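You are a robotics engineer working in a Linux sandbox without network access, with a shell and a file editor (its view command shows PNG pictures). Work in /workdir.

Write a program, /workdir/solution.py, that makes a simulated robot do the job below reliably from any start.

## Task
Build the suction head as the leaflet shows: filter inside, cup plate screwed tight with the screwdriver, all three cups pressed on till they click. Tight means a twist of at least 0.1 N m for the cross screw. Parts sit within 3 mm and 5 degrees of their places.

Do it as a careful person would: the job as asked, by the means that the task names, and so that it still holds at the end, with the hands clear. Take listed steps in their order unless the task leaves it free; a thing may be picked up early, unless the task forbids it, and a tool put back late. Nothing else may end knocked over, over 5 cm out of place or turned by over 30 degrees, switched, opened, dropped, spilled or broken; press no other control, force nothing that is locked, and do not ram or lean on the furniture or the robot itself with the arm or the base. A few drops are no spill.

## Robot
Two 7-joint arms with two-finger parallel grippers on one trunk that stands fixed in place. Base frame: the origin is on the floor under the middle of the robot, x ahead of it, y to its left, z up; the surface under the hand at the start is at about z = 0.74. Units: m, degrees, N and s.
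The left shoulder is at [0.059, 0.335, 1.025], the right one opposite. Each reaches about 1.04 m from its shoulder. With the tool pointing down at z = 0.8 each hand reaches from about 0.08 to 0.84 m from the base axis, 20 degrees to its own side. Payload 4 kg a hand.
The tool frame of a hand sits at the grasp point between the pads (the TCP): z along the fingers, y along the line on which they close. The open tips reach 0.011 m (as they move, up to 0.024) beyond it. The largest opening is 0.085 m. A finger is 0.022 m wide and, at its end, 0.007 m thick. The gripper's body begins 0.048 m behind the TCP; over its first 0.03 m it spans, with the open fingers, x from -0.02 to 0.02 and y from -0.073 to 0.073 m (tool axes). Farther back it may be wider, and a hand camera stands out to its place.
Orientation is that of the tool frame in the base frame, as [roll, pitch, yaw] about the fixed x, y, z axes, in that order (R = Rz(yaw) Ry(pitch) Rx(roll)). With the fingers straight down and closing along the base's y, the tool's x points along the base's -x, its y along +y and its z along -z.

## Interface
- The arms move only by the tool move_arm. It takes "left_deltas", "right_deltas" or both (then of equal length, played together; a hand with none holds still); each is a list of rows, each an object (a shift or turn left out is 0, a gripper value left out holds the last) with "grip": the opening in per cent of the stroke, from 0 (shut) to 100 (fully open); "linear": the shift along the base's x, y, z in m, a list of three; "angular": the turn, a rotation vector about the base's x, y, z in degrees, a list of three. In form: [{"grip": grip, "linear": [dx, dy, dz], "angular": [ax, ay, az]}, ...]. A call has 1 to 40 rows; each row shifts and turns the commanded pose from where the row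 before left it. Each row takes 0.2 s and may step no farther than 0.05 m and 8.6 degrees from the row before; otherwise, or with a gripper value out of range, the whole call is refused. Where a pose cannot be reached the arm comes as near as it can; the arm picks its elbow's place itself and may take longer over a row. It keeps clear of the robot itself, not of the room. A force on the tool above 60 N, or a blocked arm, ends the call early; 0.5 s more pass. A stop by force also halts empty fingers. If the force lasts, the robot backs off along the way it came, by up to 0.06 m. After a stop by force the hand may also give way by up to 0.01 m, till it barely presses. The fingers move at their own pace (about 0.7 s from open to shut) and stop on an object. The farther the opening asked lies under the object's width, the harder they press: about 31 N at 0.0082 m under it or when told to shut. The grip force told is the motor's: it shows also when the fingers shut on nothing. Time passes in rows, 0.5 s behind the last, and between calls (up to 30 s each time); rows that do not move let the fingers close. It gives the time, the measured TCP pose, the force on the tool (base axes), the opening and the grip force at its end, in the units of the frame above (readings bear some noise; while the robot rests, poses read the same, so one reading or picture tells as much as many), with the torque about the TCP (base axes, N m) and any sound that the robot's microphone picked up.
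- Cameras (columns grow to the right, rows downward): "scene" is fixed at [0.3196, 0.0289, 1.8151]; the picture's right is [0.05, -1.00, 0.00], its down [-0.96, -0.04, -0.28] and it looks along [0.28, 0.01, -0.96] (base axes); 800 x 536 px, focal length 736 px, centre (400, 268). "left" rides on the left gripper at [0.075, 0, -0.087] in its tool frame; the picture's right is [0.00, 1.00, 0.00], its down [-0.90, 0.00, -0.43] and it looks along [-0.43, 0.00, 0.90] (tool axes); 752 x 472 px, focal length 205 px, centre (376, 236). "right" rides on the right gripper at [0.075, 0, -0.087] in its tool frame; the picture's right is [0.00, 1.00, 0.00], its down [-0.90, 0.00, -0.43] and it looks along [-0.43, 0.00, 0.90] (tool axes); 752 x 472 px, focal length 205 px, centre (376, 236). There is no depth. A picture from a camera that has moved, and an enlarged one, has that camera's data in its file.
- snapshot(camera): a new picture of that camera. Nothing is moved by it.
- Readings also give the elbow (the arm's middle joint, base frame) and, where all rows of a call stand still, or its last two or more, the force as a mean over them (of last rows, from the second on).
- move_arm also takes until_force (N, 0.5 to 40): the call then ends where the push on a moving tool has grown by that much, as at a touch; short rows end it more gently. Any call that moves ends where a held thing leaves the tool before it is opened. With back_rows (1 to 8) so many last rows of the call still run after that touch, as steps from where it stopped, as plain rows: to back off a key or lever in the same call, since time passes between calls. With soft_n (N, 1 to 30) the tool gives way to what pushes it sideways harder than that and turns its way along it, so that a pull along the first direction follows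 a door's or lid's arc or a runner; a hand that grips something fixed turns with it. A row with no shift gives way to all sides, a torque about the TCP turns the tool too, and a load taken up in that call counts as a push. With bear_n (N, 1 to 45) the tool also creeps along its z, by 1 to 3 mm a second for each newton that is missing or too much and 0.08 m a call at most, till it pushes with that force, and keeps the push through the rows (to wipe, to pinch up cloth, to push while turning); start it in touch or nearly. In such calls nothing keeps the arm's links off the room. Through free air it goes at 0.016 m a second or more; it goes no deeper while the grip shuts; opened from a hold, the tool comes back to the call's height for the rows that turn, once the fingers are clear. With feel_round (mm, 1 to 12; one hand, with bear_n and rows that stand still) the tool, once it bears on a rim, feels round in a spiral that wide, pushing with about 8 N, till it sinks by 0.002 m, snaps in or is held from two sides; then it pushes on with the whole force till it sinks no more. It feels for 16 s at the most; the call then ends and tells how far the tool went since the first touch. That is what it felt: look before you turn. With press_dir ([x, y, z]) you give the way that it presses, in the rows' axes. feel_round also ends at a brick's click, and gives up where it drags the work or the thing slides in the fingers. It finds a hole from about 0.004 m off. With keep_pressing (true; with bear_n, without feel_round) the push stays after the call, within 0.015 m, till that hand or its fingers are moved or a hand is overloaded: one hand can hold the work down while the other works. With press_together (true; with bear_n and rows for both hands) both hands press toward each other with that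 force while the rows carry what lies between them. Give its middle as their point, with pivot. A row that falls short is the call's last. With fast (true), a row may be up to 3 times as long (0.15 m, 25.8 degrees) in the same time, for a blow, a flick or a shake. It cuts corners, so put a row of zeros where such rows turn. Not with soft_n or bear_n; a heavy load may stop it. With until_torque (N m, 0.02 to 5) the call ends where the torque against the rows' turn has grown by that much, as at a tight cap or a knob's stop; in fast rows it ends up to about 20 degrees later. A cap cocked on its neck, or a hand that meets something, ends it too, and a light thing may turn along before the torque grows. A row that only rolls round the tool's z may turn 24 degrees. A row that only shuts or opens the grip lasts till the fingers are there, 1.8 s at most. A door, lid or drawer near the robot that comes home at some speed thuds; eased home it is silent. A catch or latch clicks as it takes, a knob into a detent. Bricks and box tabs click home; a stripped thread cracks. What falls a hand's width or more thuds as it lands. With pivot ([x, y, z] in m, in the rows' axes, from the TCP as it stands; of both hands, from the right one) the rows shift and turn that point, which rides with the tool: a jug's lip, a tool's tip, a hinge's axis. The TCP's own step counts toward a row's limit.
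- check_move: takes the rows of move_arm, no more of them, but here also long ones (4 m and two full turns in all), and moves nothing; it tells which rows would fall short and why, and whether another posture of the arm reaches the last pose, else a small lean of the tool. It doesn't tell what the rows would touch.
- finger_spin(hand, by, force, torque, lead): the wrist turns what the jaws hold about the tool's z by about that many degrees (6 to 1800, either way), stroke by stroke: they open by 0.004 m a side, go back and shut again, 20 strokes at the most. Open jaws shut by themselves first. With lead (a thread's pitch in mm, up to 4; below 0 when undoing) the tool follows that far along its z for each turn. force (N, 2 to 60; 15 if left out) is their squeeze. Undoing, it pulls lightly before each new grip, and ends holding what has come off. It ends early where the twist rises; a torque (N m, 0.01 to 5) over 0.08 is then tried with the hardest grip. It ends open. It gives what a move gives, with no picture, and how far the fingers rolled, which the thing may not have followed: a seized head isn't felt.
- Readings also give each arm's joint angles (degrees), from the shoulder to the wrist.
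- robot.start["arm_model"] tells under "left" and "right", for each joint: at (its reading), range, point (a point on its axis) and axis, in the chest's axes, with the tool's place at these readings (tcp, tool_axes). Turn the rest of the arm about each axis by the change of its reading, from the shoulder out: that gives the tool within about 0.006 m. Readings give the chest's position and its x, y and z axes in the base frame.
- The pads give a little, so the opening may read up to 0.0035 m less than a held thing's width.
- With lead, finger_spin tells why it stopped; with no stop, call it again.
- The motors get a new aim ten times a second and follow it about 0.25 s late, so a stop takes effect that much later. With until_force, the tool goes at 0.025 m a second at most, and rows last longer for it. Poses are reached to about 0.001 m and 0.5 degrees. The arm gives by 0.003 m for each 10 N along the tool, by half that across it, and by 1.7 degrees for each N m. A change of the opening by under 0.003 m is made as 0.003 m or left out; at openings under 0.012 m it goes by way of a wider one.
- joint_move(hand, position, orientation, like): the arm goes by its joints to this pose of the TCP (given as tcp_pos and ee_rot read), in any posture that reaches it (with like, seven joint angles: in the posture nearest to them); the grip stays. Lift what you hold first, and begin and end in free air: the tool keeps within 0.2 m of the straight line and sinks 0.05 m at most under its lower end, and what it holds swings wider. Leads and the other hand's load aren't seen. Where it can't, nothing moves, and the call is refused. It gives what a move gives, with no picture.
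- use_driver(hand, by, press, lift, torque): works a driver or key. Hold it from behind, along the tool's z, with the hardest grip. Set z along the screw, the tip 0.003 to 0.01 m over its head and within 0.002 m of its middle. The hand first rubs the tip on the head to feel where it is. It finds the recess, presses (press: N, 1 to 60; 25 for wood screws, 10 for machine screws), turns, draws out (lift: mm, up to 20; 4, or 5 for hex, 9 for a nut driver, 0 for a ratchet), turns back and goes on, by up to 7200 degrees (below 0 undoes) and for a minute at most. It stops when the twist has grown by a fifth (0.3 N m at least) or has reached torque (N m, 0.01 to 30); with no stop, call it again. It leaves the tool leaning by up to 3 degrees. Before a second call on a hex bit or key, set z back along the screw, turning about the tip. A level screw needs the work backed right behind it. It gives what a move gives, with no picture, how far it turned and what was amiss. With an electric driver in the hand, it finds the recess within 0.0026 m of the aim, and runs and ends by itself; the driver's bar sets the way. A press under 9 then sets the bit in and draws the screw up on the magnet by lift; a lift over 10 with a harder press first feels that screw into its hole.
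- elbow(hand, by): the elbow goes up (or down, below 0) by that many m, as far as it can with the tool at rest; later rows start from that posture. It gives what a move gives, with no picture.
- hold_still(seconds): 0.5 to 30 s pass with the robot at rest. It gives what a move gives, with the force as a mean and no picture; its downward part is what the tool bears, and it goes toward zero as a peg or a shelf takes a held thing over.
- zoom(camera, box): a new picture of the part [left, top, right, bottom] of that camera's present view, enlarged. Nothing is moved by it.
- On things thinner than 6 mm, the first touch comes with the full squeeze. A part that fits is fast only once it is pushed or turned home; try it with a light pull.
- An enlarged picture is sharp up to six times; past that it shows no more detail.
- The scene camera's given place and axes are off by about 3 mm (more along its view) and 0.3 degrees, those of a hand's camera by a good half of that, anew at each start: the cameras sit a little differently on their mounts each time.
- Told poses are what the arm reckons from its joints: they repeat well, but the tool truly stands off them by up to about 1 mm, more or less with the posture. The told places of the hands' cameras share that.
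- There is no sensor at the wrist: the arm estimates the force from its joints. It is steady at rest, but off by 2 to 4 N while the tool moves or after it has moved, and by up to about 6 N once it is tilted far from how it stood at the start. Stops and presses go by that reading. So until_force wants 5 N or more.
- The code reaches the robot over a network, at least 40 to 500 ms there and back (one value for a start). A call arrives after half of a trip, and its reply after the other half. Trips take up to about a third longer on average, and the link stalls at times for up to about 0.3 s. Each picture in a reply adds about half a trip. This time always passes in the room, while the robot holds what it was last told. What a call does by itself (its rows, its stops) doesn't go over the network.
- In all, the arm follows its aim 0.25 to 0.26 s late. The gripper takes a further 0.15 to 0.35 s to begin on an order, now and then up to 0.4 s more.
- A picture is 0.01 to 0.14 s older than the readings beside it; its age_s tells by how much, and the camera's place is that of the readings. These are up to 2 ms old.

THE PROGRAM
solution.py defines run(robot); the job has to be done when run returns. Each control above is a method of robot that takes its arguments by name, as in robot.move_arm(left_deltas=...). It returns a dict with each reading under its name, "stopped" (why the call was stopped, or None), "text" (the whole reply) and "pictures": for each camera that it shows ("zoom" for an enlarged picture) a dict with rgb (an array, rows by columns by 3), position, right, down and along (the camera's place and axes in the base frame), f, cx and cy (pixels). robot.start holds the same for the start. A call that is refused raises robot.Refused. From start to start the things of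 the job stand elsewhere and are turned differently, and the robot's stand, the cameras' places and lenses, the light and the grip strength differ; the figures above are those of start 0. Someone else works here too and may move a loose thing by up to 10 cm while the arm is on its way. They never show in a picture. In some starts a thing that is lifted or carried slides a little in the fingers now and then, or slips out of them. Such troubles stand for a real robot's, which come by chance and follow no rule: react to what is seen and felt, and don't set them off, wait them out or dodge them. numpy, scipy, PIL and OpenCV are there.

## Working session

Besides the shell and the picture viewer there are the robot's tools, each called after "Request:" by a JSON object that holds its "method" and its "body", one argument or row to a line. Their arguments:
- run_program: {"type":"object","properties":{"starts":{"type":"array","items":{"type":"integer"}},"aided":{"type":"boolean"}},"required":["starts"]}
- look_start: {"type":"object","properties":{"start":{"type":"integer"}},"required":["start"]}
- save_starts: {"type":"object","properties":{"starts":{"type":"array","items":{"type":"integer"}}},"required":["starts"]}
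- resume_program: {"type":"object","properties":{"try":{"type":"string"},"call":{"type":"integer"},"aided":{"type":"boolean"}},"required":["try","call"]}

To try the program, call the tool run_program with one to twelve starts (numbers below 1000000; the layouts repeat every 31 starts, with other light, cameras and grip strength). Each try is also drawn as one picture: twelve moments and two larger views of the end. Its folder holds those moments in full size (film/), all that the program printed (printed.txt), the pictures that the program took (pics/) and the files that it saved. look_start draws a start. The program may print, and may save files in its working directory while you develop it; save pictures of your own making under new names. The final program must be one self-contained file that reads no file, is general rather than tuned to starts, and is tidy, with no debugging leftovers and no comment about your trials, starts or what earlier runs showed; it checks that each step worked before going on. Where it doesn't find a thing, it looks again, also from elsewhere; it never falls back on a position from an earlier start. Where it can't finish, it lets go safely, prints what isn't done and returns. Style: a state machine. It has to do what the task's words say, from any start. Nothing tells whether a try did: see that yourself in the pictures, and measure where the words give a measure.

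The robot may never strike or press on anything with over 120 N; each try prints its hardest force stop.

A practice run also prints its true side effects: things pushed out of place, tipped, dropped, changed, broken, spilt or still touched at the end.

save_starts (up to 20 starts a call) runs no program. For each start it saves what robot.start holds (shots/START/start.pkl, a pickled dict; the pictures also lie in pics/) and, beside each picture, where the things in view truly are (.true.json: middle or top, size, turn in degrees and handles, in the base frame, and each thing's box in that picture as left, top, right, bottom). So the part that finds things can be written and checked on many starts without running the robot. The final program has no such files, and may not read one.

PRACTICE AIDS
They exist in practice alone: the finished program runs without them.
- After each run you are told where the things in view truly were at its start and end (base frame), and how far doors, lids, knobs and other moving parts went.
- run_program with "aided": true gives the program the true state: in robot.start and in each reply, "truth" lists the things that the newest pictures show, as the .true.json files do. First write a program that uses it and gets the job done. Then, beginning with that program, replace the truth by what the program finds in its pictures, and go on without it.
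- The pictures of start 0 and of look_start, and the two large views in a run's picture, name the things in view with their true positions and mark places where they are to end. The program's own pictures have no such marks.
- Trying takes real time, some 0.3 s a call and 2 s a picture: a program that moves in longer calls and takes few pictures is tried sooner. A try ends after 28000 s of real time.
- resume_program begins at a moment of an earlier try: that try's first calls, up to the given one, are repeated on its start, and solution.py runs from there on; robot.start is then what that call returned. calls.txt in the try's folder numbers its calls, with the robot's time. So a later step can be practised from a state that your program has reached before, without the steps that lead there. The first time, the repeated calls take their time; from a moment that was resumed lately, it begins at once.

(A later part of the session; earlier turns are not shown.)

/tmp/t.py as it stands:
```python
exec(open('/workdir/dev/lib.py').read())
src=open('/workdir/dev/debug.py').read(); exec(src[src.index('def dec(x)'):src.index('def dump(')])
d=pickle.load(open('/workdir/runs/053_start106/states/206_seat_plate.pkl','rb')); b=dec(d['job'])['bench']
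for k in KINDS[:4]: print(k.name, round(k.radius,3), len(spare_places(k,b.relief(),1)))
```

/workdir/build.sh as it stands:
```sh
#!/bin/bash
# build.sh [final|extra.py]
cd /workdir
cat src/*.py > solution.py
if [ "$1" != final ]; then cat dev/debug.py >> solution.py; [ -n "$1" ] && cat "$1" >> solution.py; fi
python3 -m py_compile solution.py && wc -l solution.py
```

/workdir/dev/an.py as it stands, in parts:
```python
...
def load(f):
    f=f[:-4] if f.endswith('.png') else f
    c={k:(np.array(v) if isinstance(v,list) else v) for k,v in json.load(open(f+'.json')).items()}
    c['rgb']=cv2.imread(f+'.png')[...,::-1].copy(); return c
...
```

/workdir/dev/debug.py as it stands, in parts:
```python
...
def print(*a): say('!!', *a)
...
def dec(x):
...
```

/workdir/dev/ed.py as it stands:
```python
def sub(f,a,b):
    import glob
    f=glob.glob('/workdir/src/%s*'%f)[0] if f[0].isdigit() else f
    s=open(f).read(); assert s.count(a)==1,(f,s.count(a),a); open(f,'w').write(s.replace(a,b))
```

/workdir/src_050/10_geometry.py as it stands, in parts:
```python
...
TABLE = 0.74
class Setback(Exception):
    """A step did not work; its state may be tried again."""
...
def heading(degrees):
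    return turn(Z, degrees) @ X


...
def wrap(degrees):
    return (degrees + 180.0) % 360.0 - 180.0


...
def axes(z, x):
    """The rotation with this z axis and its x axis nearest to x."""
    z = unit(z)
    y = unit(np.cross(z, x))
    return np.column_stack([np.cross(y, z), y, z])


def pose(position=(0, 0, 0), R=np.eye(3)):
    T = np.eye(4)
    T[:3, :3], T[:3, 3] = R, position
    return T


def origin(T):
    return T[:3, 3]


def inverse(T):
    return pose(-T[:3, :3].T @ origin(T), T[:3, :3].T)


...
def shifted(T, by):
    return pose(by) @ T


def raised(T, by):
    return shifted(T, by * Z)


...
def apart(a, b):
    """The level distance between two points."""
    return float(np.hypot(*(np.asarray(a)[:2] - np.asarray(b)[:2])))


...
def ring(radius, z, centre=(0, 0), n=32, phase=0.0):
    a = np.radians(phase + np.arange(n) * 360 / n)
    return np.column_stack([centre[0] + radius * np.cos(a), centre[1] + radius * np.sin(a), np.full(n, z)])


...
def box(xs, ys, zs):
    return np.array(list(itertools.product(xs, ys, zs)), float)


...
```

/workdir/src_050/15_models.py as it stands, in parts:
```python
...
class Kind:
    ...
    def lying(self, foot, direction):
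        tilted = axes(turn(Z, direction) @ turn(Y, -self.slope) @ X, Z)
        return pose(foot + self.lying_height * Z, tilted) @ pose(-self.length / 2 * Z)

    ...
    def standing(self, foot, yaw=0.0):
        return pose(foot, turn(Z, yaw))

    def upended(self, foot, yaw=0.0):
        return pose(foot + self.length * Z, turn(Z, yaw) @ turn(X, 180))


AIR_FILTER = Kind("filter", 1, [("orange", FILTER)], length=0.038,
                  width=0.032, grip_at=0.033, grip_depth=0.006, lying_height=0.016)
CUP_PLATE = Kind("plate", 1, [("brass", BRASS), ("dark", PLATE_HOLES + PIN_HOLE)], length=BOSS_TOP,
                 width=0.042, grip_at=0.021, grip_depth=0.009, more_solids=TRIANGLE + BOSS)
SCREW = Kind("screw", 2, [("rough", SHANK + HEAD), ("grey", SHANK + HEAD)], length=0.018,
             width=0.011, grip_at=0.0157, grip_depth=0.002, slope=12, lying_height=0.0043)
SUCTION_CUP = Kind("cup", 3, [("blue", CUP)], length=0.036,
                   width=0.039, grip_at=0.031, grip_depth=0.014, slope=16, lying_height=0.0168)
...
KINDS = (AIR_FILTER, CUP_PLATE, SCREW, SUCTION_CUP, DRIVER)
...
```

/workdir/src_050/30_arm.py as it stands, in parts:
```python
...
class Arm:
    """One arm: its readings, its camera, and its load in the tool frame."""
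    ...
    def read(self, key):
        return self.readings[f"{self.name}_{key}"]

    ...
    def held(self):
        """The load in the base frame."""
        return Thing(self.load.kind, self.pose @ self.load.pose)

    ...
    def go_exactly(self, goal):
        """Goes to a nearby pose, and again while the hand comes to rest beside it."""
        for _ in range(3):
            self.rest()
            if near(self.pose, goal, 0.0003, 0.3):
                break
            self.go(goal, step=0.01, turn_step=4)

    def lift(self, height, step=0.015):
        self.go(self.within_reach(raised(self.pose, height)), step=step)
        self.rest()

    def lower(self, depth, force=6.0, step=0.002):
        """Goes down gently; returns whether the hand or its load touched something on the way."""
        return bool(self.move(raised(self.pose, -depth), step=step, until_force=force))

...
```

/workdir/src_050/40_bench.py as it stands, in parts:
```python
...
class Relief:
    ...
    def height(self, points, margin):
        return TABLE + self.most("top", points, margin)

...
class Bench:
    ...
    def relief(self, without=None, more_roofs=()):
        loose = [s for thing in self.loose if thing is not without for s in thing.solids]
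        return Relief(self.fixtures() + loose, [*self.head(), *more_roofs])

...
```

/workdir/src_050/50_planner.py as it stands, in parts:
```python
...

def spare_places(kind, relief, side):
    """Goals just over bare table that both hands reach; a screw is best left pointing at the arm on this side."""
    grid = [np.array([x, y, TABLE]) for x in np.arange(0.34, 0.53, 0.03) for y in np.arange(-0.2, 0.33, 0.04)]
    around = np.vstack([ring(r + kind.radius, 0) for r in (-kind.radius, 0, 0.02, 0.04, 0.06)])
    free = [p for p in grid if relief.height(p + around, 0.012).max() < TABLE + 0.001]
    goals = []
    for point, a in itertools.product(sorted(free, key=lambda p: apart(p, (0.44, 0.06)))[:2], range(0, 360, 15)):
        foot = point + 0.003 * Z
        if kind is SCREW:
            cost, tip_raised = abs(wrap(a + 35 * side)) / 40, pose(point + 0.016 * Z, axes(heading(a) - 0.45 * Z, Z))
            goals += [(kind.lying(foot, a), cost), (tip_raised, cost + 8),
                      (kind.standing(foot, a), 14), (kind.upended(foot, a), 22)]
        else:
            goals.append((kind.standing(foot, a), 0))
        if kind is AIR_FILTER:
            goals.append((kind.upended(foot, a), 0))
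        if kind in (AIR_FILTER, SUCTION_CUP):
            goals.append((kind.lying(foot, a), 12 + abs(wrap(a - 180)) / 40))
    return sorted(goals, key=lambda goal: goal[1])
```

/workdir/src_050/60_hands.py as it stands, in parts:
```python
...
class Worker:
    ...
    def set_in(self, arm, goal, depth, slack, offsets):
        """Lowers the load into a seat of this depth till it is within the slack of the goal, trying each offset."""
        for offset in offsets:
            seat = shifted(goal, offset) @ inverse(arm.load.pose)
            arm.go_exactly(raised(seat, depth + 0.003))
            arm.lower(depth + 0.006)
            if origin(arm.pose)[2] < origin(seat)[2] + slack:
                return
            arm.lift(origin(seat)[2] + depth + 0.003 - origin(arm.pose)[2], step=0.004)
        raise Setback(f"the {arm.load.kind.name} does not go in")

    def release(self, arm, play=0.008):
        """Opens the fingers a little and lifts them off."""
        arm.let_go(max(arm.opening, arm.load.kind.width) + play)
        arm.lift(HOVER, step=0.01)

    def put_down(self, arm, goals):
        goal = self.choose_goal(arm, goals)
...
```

View /workdir/v/a.png

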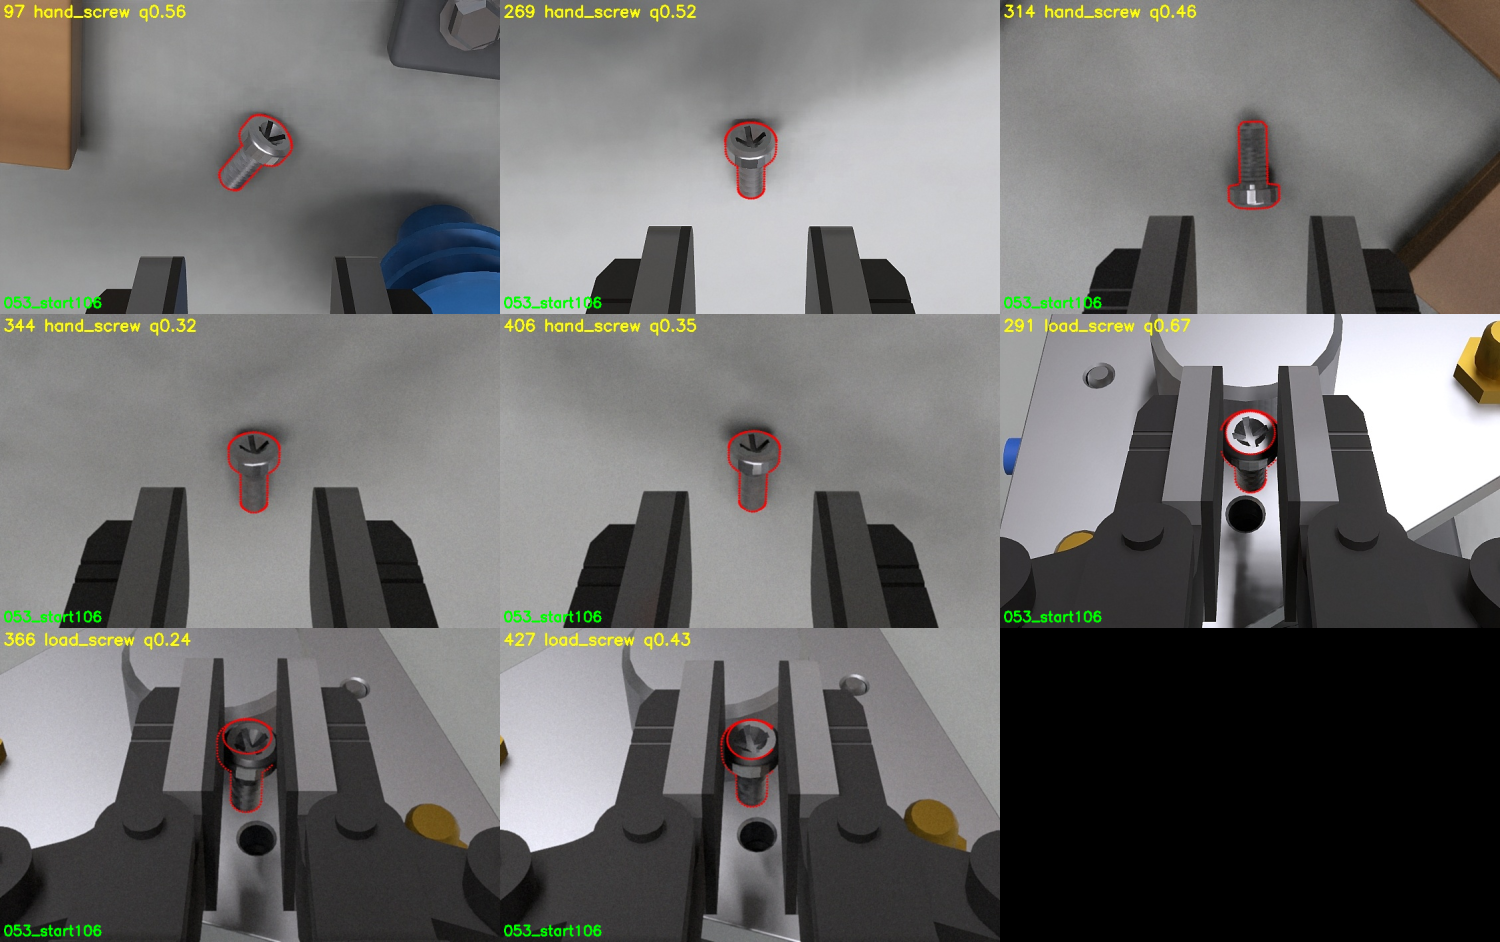

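```bash
cd /workdir; cat > /tmp/e.py <<'E'
exec(open('/workdir/dev/ed.py').read())
sub('60','''        """Lowers the load into a seat of this depth till it is within the slack of the goal, trying each offset."""
        for offset in offsets:
            seat = shifted(goal, offset) @ inverse(arm.load.pose)
            arm.go_exactly(raised(seat, depth + 0.003))
            arm.lower(depth + 0.006)
            if origin(arm.pose)[2] < origin(seat)[2] + slack:
                return
            arm.lift(origin(seat)[2] + depth + 0.003 - origin(arm.pose)[2], step=0.004)
''','''        """Lowers the load into a seat of this depth till it is within the slack of the goal, trying each offset.

        A load that is more than halfway in and only rubs is pushed on more firmly.
        """
        def gap():
            return origin(arm.held.pose)[2] - origin(goal)[2]

        for offset in offsets:
            arm.go_exactly(raised(shifted(goal, offset) @ inverse(arm.load.pose), depth + 0.003))
            arm.lower(depth + 0.006)
            if slack <= gap() < depth / 2:
                arm.lower(gap() + 0.004, 13, 0.001)
            if gap() < slack:
                return
            arm.lift(depth + 0.003 - gap(), step=0.004)
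''')
sub('50','''def spare_places(kind, relief, side):
    """Goals just over bare table that both hands reach; a screw is best left pointing at the arm on this side."""
    grid = [np.array([x, y, TABLE]) for x in np.arange(0.34, 0.53, 0.03) for y in np.arange(-0.2, 0.33, 0.04)]
    around = np.vstack([ring(r + kind.radius, 0) for r in (-kind.radius, 0, 0.02, 0.04, 0.06)])
    free = [p for p in grid if relief.height(p + around, 0.012).max() < TABLE + 0.001]
    goals = []
    for point, a in itertools.product(sorted(free, key=lambda p: apart(p, (0.44, 0.06)))[:2], range(0, 360, 15)):
''','''def bare_spots(radius, relief):
    """Points of the table that are bare well beyond this radius, or as far as may be; those between the hands first."""
    grid = box(np.arange(0.34, 0.53, 0.03), np.arange(-0.32, 0.49, 0.04), [TABLE])
    for room in (0.06, 0.04, 0.02, 0.0):
        around = np.vstack([ring(r, 0) for r in np.arange(radius + room, 0, -0.02)])
        spots = [p for p in grid if relief.height(p + around, 0.012).max() < TABLE + 0.001]
        if len(spots) > 5:
            break
    return sorted(spots, key=lambda p: apart(p, (0.44, 0.06)))


def spare_places(kind, relief, side):
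    """Goals just over bare table; a screw is best left pointing at the arm on this side."""
    spots, goals = bare_spots(kind.radius, relief), []
    for point, a in itertools.product(spots[:6 if kind is CUP_PLATE else 2], range(0, 360, 15)):
''')
E
python3 /tmp/e.py; cat >> /tmp/t.py <<'E'
for k in KINDS[:4]: print(k.name, np.array(bare_spots(k.radius,b.relief()))[:6,:2].tolist())
E
python3 /tmp/t.py; sed -n '/^def spare_places/,$p' src/50*
```

```text
filter 0.025 144
plate 0.08 144
screw 0.01 192
cup 0.027 96
filter [[0.39999999999999997, -0.1600000000000001], [0.37, -0.1600000000000001], [0.5199999999999998, 0.27999999999999964], [0.34, 0.27999999999999964], [0.34, -0.1600000000000001], [0.42999999999999994, 0.3199999999999997]]
plate [[0.37, -0.24000000000000005], [0.5199999999999998, 0.3599999999999997], [0.34, 0.3599999999999997], [0.34, -0.24000000000000005], [0.42999999999999994, 0.39999999999999963], [0.4599999999999999, 0.39999999999999963]]
screw [[0.34, 0.11999999999999977], [0.42999999999999994, -0.1600000000000001], [0.39999999999999997, -0.1600000000000001], [0.37, -0.1600000000000001], [0.5199999999999998, 0.27999999999999964], [0.34, 0.27999999999999964]]
cup [[0.39999999999999997, -0.1600000000000001], [0.34, 0.27999999999999964], [0.34, -0.1600000000000001], [0.42999999999999994, 0.3199999999999997], [0.4599999999999999, 0.3199999999999997], [0.39999999999999997, 0.3199999999999997]]
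def spare_places(kind, relief, side):
    """Goals just over bare table; a screw is best left pointing at the arm on this side."""
    spots, goals = bare_spots(kind.radius, relief), []
    for point, a in itertools.product(spots[:6 if kind is CUP_PLATE else 2], range(0, 360, 15)):
        foot = point + 0.003 * Z
        if kind is SCREW:
            cost, tip_raised = abs(wrap(a + 35 * side)) / 40, pose(point + 0.016 * Z, axes(heading(a) - 0.45 * Z, Z))
            goals += [(kind.lying(foot, a), cost), (tip_raised, cost + 8),
                      (kind.standing(foot, a), 14), (kind.upended(foot, a), 22)]
        else:
            goals.append((kind.standing(foot, a), 0))
        if kind is AIR_FILTER:
            goals.append((kind.upended(foot, a), 0))
        if kind in (AIR_FILTER, SUCTION_CUP):
            goals.append((kind.lying(foot, a), 12 + abs(wrap(a - 180)) / 40))
    return sorted(goals, key=lambda goal: goal[1])
```

```bash
cd /workdir; cat > /tmp/e.py <<'E'
exec(open('/workdir/dev/ed.py').read())
s=open('/workdir/src/50_planner.py').read()
s=s[:s.index('def bare_spots')]+'''def bare_spots(radius, relief):
    """Bare points of the table and their costs: the two best for room and reach, and a spare one for each hand."""
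    radii, rated = np.linspace(0, radius + 0.06, 12), []
    for point in box(np.arange(0.34, 0.53, 0.03), np.arange(-0.32, 0.49, 0.04), [TABLE]):
        bare = itertools.takewhile(lambda r: relief.height(point + ring(r, 0), 0.012).max() < TABLE + 0.001, radii)
        room = max(bare, default=0.0)
        if room > radius:
            rated.append((apart(point, (0.44, 0.06)) + 5 * (radii[-1] - room), point))
    points = [point for _, point in sorted(rated, key=lambda entry: entry[0])]
    spares = [[point for point in points[2:] if point[1] * side > 0][:1] for side in (1, -1)]
    return [(point, 0) for point in points[:2]] + [(point, 10) for spare in spares for point in spare]


def spare_places(kind, relief, side):
    """Goals just over bare table; a screw is best left pointing at the arm on this side."""
    goals = []
    for (point, spot_cost), a in itertools.product(bare_spots(kind.radius, relief), range(0, 360, 15)):
        foot = point + 0.003 * Z
        if kind is SCREW:
            cost, tip_raised = abs(wrap(a + 35 * side)) / 40, pose(point + 0.016 * Z, axes(heading(a) - 0.45 * Z, Z))
            ways = [(kind.lying(foot, a), cost), (tip_raised, cost + 8),
                    (kind.standing(foot, a), 14), (kind.upended(foot, a), 22)]
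        else:
            ways = [(kind.standing(foot, a), 0)]
        if kind is AIR_FILTER:
            ways.append((kind.upended(foot, a), 0))
        if kind in (AIR_FILTER, SUCTION_CUP):
            ways.append((kind.lying(foot, a), 12 + abs(wrap(a - 180)) / 40))
        goals += [(T, spot_cost + cost) for T, cost in ways]
    return sorted(goals, key=lambda goal: goal[1])
'''
open('/workdir/src/50_planner.py','w').write(s)
E
python3 /tmp/e.py; sed -i '$d' /tmp/t.py; cat >> /tmp/t.py <<'E'
for st in ('89_clear_round_housing','146_clear_round_housing','206_seat_plate','375_stand_screw'):
  b=dec(pickle.load(open('/workdir/runs/053_start106/states/%s.pkl'%st,'rb'))['job'])['bench']; t0=time.time()
  for k in KINDS[:4]: print(k.name, [(p[:2].round(2).tolist(),c) for p,c in bare_spots(k.radius,b.relief())])
  print(time.time()-t0)
E
python3 /tmp/t.py
```

```text
filter 0.025 288
plate 0.08 96
screw 0.01 384
cup 0.027 192
filter [([0.43, 0.08], 0), ([0.4, 0.08], 0), ([0.4, 0.04], 10), ([0.4, -0.0], 10)]
plate [([0.4, 0.12], 0), ([0.37, 0.12], 0), ([0.43, 0.16], 10), ([0.34, -0.0], 10)]
screw [([0.43, 0.08], 0), ([0.46, 0.08], 0), ([0.4, 0.08], 10), ([0.4, -0.0], 10)]
cup [([0.43, 0.08], 0), ([0.4, 0.08], 0), ([0.4, 0.04], 10), ([0.37, -0.0], 10)]
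0.35838890075683594
filter [([0.4, -0.04], 0), ([0.34, -0.0], 0), ([0.43, 0.2], 10), ([0.37, -0.04], 10)]
plate [([0.34, -0.08], 0), ([0.43, 0.24], 0), ([0.4, 0.24], 10), ([0.34, -0.04], 10)]
screw [([0.37, -0.0], 0), ([0.34, 0.04], 0), ([0.49, 0.16], 10), ([0.4, -0.0], 10)]
cup [([0.34, -0.0], 0), ([0.37, -0.04], 0), ([0.43, 0.2], 10), ([0.37, -0.0], 10)]
0.33994531631469727
filter [([0.34, 0.12], 0), ([0.34, 0.08], 0), ([0.52, 0.28], 10), ([0.4, -0.16], 10)]
plate [([0.37, -0.24], 0), ([0.52, 0.36], 0), ([0.34, 0.36], 10), ([0.34, -0.24], 10)]
screw [([0.34, 0.12], 0), ([0.34, 0.08], 0), ([0.34, 0.16], 10), ([0.43, -0.12], 10)]
cup [([0.34, 0.12], 0), ([0.34, 0.08], 0), ([0.34, 0.28], 10), ([0.4, -0.16], 10)]
0.314420223236084
filter [([0.43, 0.08], 0), ([0.4, 0.08], 0), ([0.46, 0.08], 10), ([0.4, -0.16], 10)]
plate [([0.4, 0.08], 0), ([0.37, -0.24], 0), ([0.52, 0.36], 10), ([0.34, -0.24], 10)]
screw [([0.43, 0.08], 0), ([0.46, 0.08], 0), ([0.4, 0.08], 10), ([0.43, -0.12], 10)]
cup [([0.43, 0.08], 0), ([0.4, 0.08], 0), ([0.37, 0.08], 10), ([0.4, -0.16], 10)]
0.32586669921875
```

```bash
cd /workdir; cat > dev/chaos.py <<'E'

# ---- test harness: setbacks at random places
import random, sys
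RND = random.Random(); CH = Counter()
def where(): 
    f, names = sys._getframe(2), []
    while f: names.append(f.f_code.co_name); f = f.f_back
    return '<'.join(n for n in names if n not in ('g', '<genexpr>', 'run', '<module>'))[:70]
_go = Arm.go
def go(self, *a, **k):
    _go(self, *a, **k)
    if CH['go'] < 10 and RND.random() < 1 / 28:
        CH['go'] += 1; raise Setback('CHAOS ' + where())
Arm.go = go
def sometimes(cls, name, p, most):
    f = getattr(cls, name)
    def g(self, arm, *a, **k):
        key = name, arm.load and arm.load.kind.name
        if CH[key] < most and RND.random() < (0.8 if key == ('set_in', 'plate') else p):
            CH[key] += 1; raise Setback('CHAOS %s %s' % key)
        return f(self, arm, *a, **k)
    setattr(cls, name, g)
sometimes(Worker, 'set_in', 0.25, 1)
sometimes(Worker, 'find_bit', 0.08, 1)
E
./build.sh dev/chaos.py
```

```text
2327 solution.py
```

Request:
{"method": "run_program", "body": {
  "starts": [124,125,126,127,128,129,132,133,134,136,168,199],
  "aided": true
}}

```text
start 124: the program ran to its end; ended at 2763 s after 1226 calls; force stops 0; side effects: none; picture: runs/062_start124/film.png
truly, at the start (base frame, m): air filter middle [0.667, 0.181, 0.759], turned -29.0 degrees; cup plate middle [0.606, 0.457, 0.755], turned -56.0 degrees; cross screw middle [0.722, -0.047, 0.744], turned -29.0 degrees; cross screw middle [0.665, -0.007, 0.744], turned 11.0 degrees; suction cup middle [0.644, -0.278, 0.758], turned 32.0 degrees; suction cup middle [0.727, 0.158, 0.758], turned 92.0 degrees; suction cup middle [0.705, -0.194, 0.758], turned -172.0 degrees; cross screwdriver middle [0.551, -0.128, 0.755], turned -81.0 degrees
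truly, at the end (base frame, m): air filter middle [0.6, 0.091, 0.81], turned 108.0 degrees; cup plate middle [0.585, 0.091, 0.83], turned -90.0 degrees; cross screw middle [0.6, 0.055, 0.818], turned -102.0 degrees; cross screw middle [0.6, 0.125, 0.818], turned 101.0 degrees; suction cup middle [0.629, 0.141, 0.846], turned 42.0 degrees; suction cup middle [0.629, 0.04, 0.846], turned 180.0 degrees; suction cup middle [0.542, 0.091, 0.846], turned 120.0 degrees

start 125: the program ran to its end; ended at 2589 s after 1260 calls; force stops 0; side effects: none; picture: runs/062_start125/film.png
truly, at the start (base frame, m): air filter middle [0.511, 0.243, 0.759], turned -11.0 degrees; cup plate middle [0.561, 0.505, 0.755], turned 178.0 degrees; cross screw middle [0.634, 0.25, 0.744], turned -30.0 degrees; cross screw middle [0.911, -0.092, 0.744], turned 107.0 degrees; suction cup middle [0.729, 0.111, 0.758], turned -76.0 degrees; suction cup middle [0.771, 0.047, 0.758], turned -75.0 degrees; suction cup middle [0.575, 0.045, 0.758], turned 27.0 degrees; cross screwdriver middle [0.483, -0.015, 0.755], turned -84.0 degrees
truly, at the end (base frame, m): air filter middle [0.65, 0.14, 0.81], turned 58.0 degrees; cup plate middle [0.635, 0.14, 0.83], turned -91.0 degrees; cross screw middle [0.65, 0.105, 0.818], turned -175.0 degrees; cross screw middle [0.65, 0.175, 0.818], turned 97.0 degrees; suction cup middle [0.679, 0.089, 0.846], turned 4.0 degrees; suction cup middle [0.593, 0.141, 0.846], turned -173.0 degrees; suction cup middle [0.68, 0.19, 0.846], turned -109.0 degrees

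start 126: the program ran to its end; ended at 2766 s after 1347 calls; force stops 0; side effects: none; picture: runs/062_start126/film.png
truly, at the start (base frame, m): air filter middle [0.743, 0.203, 0.759], turned -152.0 degrees; cup plate middle [0.496, 0.133, 0.755], turned 95.0 degrees; cross screw middle [0.69, 0.14, 0.744], turned -111.0 degrees; cross screw middle [0.647, -0.328, 0.744], turned -74.0 degrees; suction cup middle [0.753, 0.137, 0.758], turned -82.0 degrees; suction cup middle [0.477, -0.003, 0.758], turned -123.0 degrees; suction cup middle [0.707, -0.287, 0.758], turned -116.0 degrees; cross screwdriver middle [0.525, -0.177, 0.755], turned -66.0 degrees
truly, at the end (base frame, m): air filter middle [0.6, 0.041, 0.81], turned -168.0 degrees; cup plate middle [0.585, 0.041, 0.83], turned -91.0 degrees; cross screw middle [0.6, 0.075, 0.818], turned 84.0 degrees; cross screw middle [0.6, 0.005, 0.818], turned -76.0 degrees; suction cup middle [0.542, 0.041, 0.846], turned 100.0 degrees; suction cup middle [0.63, 0.091, 0.846], turned 123.0 degrees; suction cup middle [0.628, -0.01, 0.846], turned 158.0 degrees

start 127: the program ran to its end; ended at 2257 s after 1234 calls; force stops 0; side effects: none; picture: runs/062_start127/film.png
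truly, at the start (base frame, m): air filter middle [0.772, 0.293, 0.759], turned 48.0 degrees; cup plate middle [0.627, 0.445, 0.755], turned 131.0 degrees; cross screw middle [0.758, -0.255, 0.744], turned -113.0 degrees; cross screw middle [0.674, 0.021, 0.744], turned 75.0 degrees; suction cup middle [0.655, -0.232, 0.758], turned -112.0 degrees; suction cup middle [0.498, 0.16, 0.758], turned -53.0 degrees; suction cup middle [0.772, -0.203, 0.758], turned 158.0 degrees; cross screwdriver middle [0.543, -0.02, 0.755], turned -102.0 degrees
truly, at the end (base frame, m): air filter middle [0.65, 0.141, 0.81], turned 137.0 degrees; cup plate middle [0.635, 0.141, 0.83], turned -91.0 degrees; cross screw middle [0.65, 0.175, 0.818], turned 105.0 degrees; cross screw middle [0.65, 0.105, 0.818], turned -81.0 degrees; suction cup middle [0.592, 0.141, 0.846], turned 161.0 degrees; suction cup middle [0.68, 0.191, 0.846], turned 135.0 degrees; suction cup middle [0.678, 0.09, 0.846], turned 173.0 degrees

start 128: the program ran to its end; ended at 2384 s after 1214 calls; force stops 0; side effects: none; picture: runs/062_start128/film.png
truly, at the start (base frame, m): air filter middle [0.452, 0.198, 0.759], turned -141.0 degrees; cup plate middle [0.706, 0.239, 0.755], turned 77.0 degrees; cross screw middle [0.755, 0.006, 0.744], turned 65.0 degrees; cross screw middle [0.753, 0.073, 0.744], turned -84.0 degrees; suction cup middle [0.677, 0.015, 0.758], turned -9.0 degrees; suction cup middle [0.508, 0.056, 0.758], turned -75.0 degrees; suction cup middle [0.733, -0.258, 0.758], turned -21.0 degrees; cross screwdriver middle [0.466, -0.12, 0.755], turned -123.0 degrees
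truly, at the end (base frame, m): air filter middle [0.65, 0.091, 0.81], turned -79.0 degrees; cup plate middle [0.635, 0.09, 0.83], turned -90.0 degrees; cross screw middle [0.65, 0.125, 0.818], turned 122.0 degrees; cross screw middle [0.65, 0.055, 0.818], turned -118.0 degrees; suction cup middle [0.592, 0.091, 0.846], turned 90.0 degrees; suction cup middle [0.679, 0.141, 0.846], turned 63.0 degrees; suction cup middle [0.679, 0.04, 0.846], turned -96.0 degrees

start 129: the program ran to its end; ended at 2274 s after 1232 calls; force stops 0; side effects: none; picture: runs/062_start129/film.png
truly, at the start (base frame, m): air filter middle [0.714, 0.265, 0.759], turned -138.0 degrees; cup plate middle [0.684, 0.53, 0.755], turned -91.0 degrees; cross screw middle [0.533, -0.074, 0.744], turned 120.0 degrees; cross screw middle [0.733, 0.124, 0.744], turned 154.0 degrees; suction cup middle [0.747, -0.019, 0.758], turned -118.0 degrees; suction cup middle [0.677, 0.12, 0.758], turned 30.0 degrees; suction cup middle [0.715, -0.132, 0.758], turned -43.0 degrees; cross screwdriver middle [0.396, 0.013, 0.755], turned -96.0 degrees
truly, at the end (base frame, m): air filter middle [0.6, 0.19, 0.81], turned -61.0 degrees; cup plate middle [0.585, 0.191, 0.83], turned -90.0 degrees; cross screw middle [0.6, 0.155, 0.818], turned -118.0 degrees; cross screw middle [0.6, 0.225, 0.818], turned 113.0 degrees; suction cup middle [0.629, 0.14, 0.846], turned 179.0 degrees; suction cup middle [0.542, 0.191, 0.846], turned 121.0 degrees; suction cup middle [0.629, 0.24, 0.846], turned 55.0 degrees; short divider middle [0.515, -0.885, 0.769], turned -90.0 degrees

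start 132: the program ran to its end; ended at 2325 s after 1244 calls; force stops 0; side effects: none; picture: runs/062_start132/film.png
truly, at the start (base frame, m): air filter middle [0.507, -0.084, 0.759], turned 53.0 degrees; cup plate middle [0.508, 0.306, 0.755], turned -106.0 degrees; cross screw middle [0.728, -0.012, 0.744], turned 26.0 degrees; cross screw middle [0.508, -0.143, 0.744], turned -119.0 degrees; suction cup middle [0.445, 0.004, 0.758], turned -7.0 degrees; suction cup middle [0.757, 0.044, 0.758], turned 89.0 degrees; suction cup middle [0.744, -0.296, 0.758], turned -63.0 degrees; cross screwdriver middle [0.459, -0.272, 0.755], turned -96.0 degrees
truly, at the end (base frame, m): air filter middle [0.6, -0.01, 0.81], turned 174.0 degrees; cup plate middle [0.585, -0.01, 0.83], turned -90.0 degrees; cross screw middle [0.6, 0.025, 0.818], turned 92.0 degrees; cross screw middle [0.6, -0.045, 0.818], turned -132.0 degrees; suction cup middle [0.542, -0.01, 0.846], turned -101.0 degrees; suction cup middle [0.629, 0.04, 0.846], turned -15.0 degrees; suction cup middle [0.629, -0.06, 0.846], turned -49.0 degrees; cross screwdriver middle [0.46, -0.273, 0.755], turned -96.0 degrees

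start 133: the program ran to its end; ended at 2179 s after 1091 calls; force stops 0; side effects: none; picture: runs/062_start133/film.png
truly, at the start (base frame, m): air filter middle [0.478, 0.146, 0.759], turned -89.0 degrees; cup plate middle [0.641, 0.266, 0.755], turned 142.0 degrees; cross screw middle [0.483, 0.03, 0.744], turned -11.0 degrees; cross screw middle [0.649, -0.061, 0.744], turned -74.0 degrees; suction cup middle [0.639, -0.114, 0.77], turned 58.0 degrees; suction cup middle [0.704, -0.033, 0.758], turned -18.0 degrees; suction cup middle [0.721, -0.155, 0.758], turned -84.0 degrees; cross screwdriver middle [0.387, -0.095, 0.755], turned -123.0 degrees
truly, at the end (base frame, m): air filter middle [0.601, 0.039, 0.81], turned 123.0 degrees; cup plate middle [0.585, 0.04, 0.83], turned -91.0 degrees; cross screw middle [0.6, 0.075, 0.818], turned 88.0 degrees; cross screw middle [0.6, 0.005, 0.818], turned -103.0 degrees; suction cup middle [0.542, 0.041, 0.846], turned -19.0 degrees; suction cup middle [0.629, 0.09, 0.846], turned -144.0 degrees; suction cup middle [0.628, -0.01, 0.846], turned 143.0 degrees

start 134: the program ran to its end; ended at 2587 s after 1303 calls; force stops 0; side effects: none; picture: runs/062_start134/film.png
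truly, at the start (base frame, m): air filter middle [0.653, 0.126, 0.759], turned -38.0 degrees; cup plate middle [0.578, 0.273, 0.755], turned 20.0 degrees; cross screw middle [0.771, -0.168, 0.744], turned 13.0 degrees; cross screw middle [0.786, -0.237, 0.744], turned -36.0 degrees; suction cup middle [0.603, -0.037, 0.758], turned -30.0 degrees; suction cup middle [0.651, -0.312, 0.758], turned 115.0 degrees; suction cup middle [0.709, -0.073, 0.758], turned 133.0 degrees; cross screwdriver middle [0.467, -0.088, 0.755], turned -110.0 degrees
truly, at the end (base frame, m): air filter middle [0.65, 0.041, 0.81], turned -71.0 degrees; cup plate middle [0.635, 0.04, 0.83], turned -90.0 degrees; cross screw middle [0.65, 0.075, 0.818], turned 111.0 degrees; cross screw middle [0.65, 0.005, 0.818], turned -101.0 degrees; suction cup middle [0.592, 0.041, 0.846], turned -155.0 degrees; suction cup middle [0.68, 0.09, 0.846], turned -43.0 degrees; suction cup middle [0.679, -0.009, 0.847], turned 8.0 degrees

start 136: the program ran to its end; ended at 2183 s after 1052 calls; force stops 0; side effects: none; picture: runs/062_start136/film.png
truly, at the start (base frame, m): air filter middle [0.657, 0.205, 0.759], turned -154.0 degrees; cup plate middle [0.675, 0.402, 0.755], turned -58.0 degrees; cross screw middle [0.629, -0.285, 0.744], turned -104.0 degrees; cross screw middle [0.654, -0.019, 0.744], turned -27.0 degrees; suction cup middle [0.749, -0.006, 0.758], turned -155.0 degrees; suction cup middle [0.701, 0.072, 0.758], turned 134.0 degrees; suction cup middle [0.567, -0.171, 0.758], turned 101.0 degrees; cross screwdriver middle [0.402, -0.06, 0.755], turned -57.0 degrees
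truly, at the end (base frame, m): air filter middle [0.6, 0.09, 0.81], turned -33.0 degrees; cup plate middle [0.585, 0.09, 0.83], turned -90.0 degrees; cross screw middle [0.6, 0.055, 0.818], turned -99.0 degrees; cross screw middle [0.6, 0.125, 0.818], turned 115.0 degrees; suction cup middle [0.542, 0.09, 0.846], turned 114.0 degrees; suction cup middle [0.629, 0.04, 0.846], turned 123.0 degrees; suction cup middle [0.629, 0.14, 0.846], turned 59.0 degrees

start 168: the program ran to its end; ended at 3092 s after 1476 calls; force stops 0; side effects: none; picture: runs/062_start168/film.png
truly, at the start (base frame, m): air filter middle [0.538, 0.141, 0.759], turned 57.0 degrees; cup plate middle [0.727, 0.46, 0.755], turned -16.0 degrees; cross screw middle [0.742, 0.051, 0.744], turned -111.0 degrees; cross screw middle [0.627, 0.015, 0.744], turned 96.0 degrees; suction cup middle [0.702, 0.233, 0.758], turned 125.0 degrees; suction cup middle [0.76, 0.098, 0.758], turned -95.0 degrees; suction cup middle [0.664, -0.082, 0.77], turned -144.0 degrees; cross screwdriver middle [0.518, -0.1, 0.755], turned -87.0 degrees
truly, at the end (base frame, m): air filter middle [0.65, 0.14, 0.81], turned 43.0 degrees; cup plate middle [0.635, 0.141, 0.83], turned -91.0 degrees; cross screw middle [0.65, 0.175, 0.818], turned 30.0 degrees; cross screw middle [0.65, 0.105, 0.818], turned -92.0 degrees; suction cup middle [0.68, 0.19, 0.846], turned -81.0 degrees; suction cup middle [0.592, 0.142, 0.846], turned -137.0 degrees; suction cup middle [0.679, 0.09, 0.846], turned 174.0 degrees

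start 199: the program ran to its end; ended at 2800 s after 1277 calls; force stops 0; side effects: none; picture: runs/062_start199/film.png
truly, at the start (base frame, m): air filter middle [0.538, 0.141, 0.759], turned 57.0 degrees; cup plate middle [0.727, 0.46, 0.755], turned -16.0 degrees; cross screw middle [0.742, 0.051, 0.744], turned -111.0 degrees; cross screw middle [0.627, 0.015, 0.744], turned 96.0 degrees; suction cup middle [0.702, 0.233, 0.758], turned 125.0 degrees; suction cup middle [0.76, 0.098, 0.758], turned -95.0 degrees; suction cup middle [0.664, -0.082, 0.77], turned -144.0 degrees; cross screwdriver middle [0.518, -0.1, 0.755], turned -87.0 degrees
truly, at the end (base frame, m): air filter middle [0.65, 0.14, 0.81], turned 28.0 degrees; cup plate middle [0.635, 0.14, 0.83], turned -90.0 degrees; cross screw middle [0.65, 0.105, 0.818], turned 164.0 degrees; cross screw middle [0.65, 0.175, 0.818], turned 119.0 degrees; suction cup middle [0.679, 0.089, 0.846], turned -21.0 degrees; suction cup middle [0.679, 0.19, 0.846], turned -145.0 degrees; suction cup middle [0.592, 0.14, 0.846], turned 139.0 degrees
```

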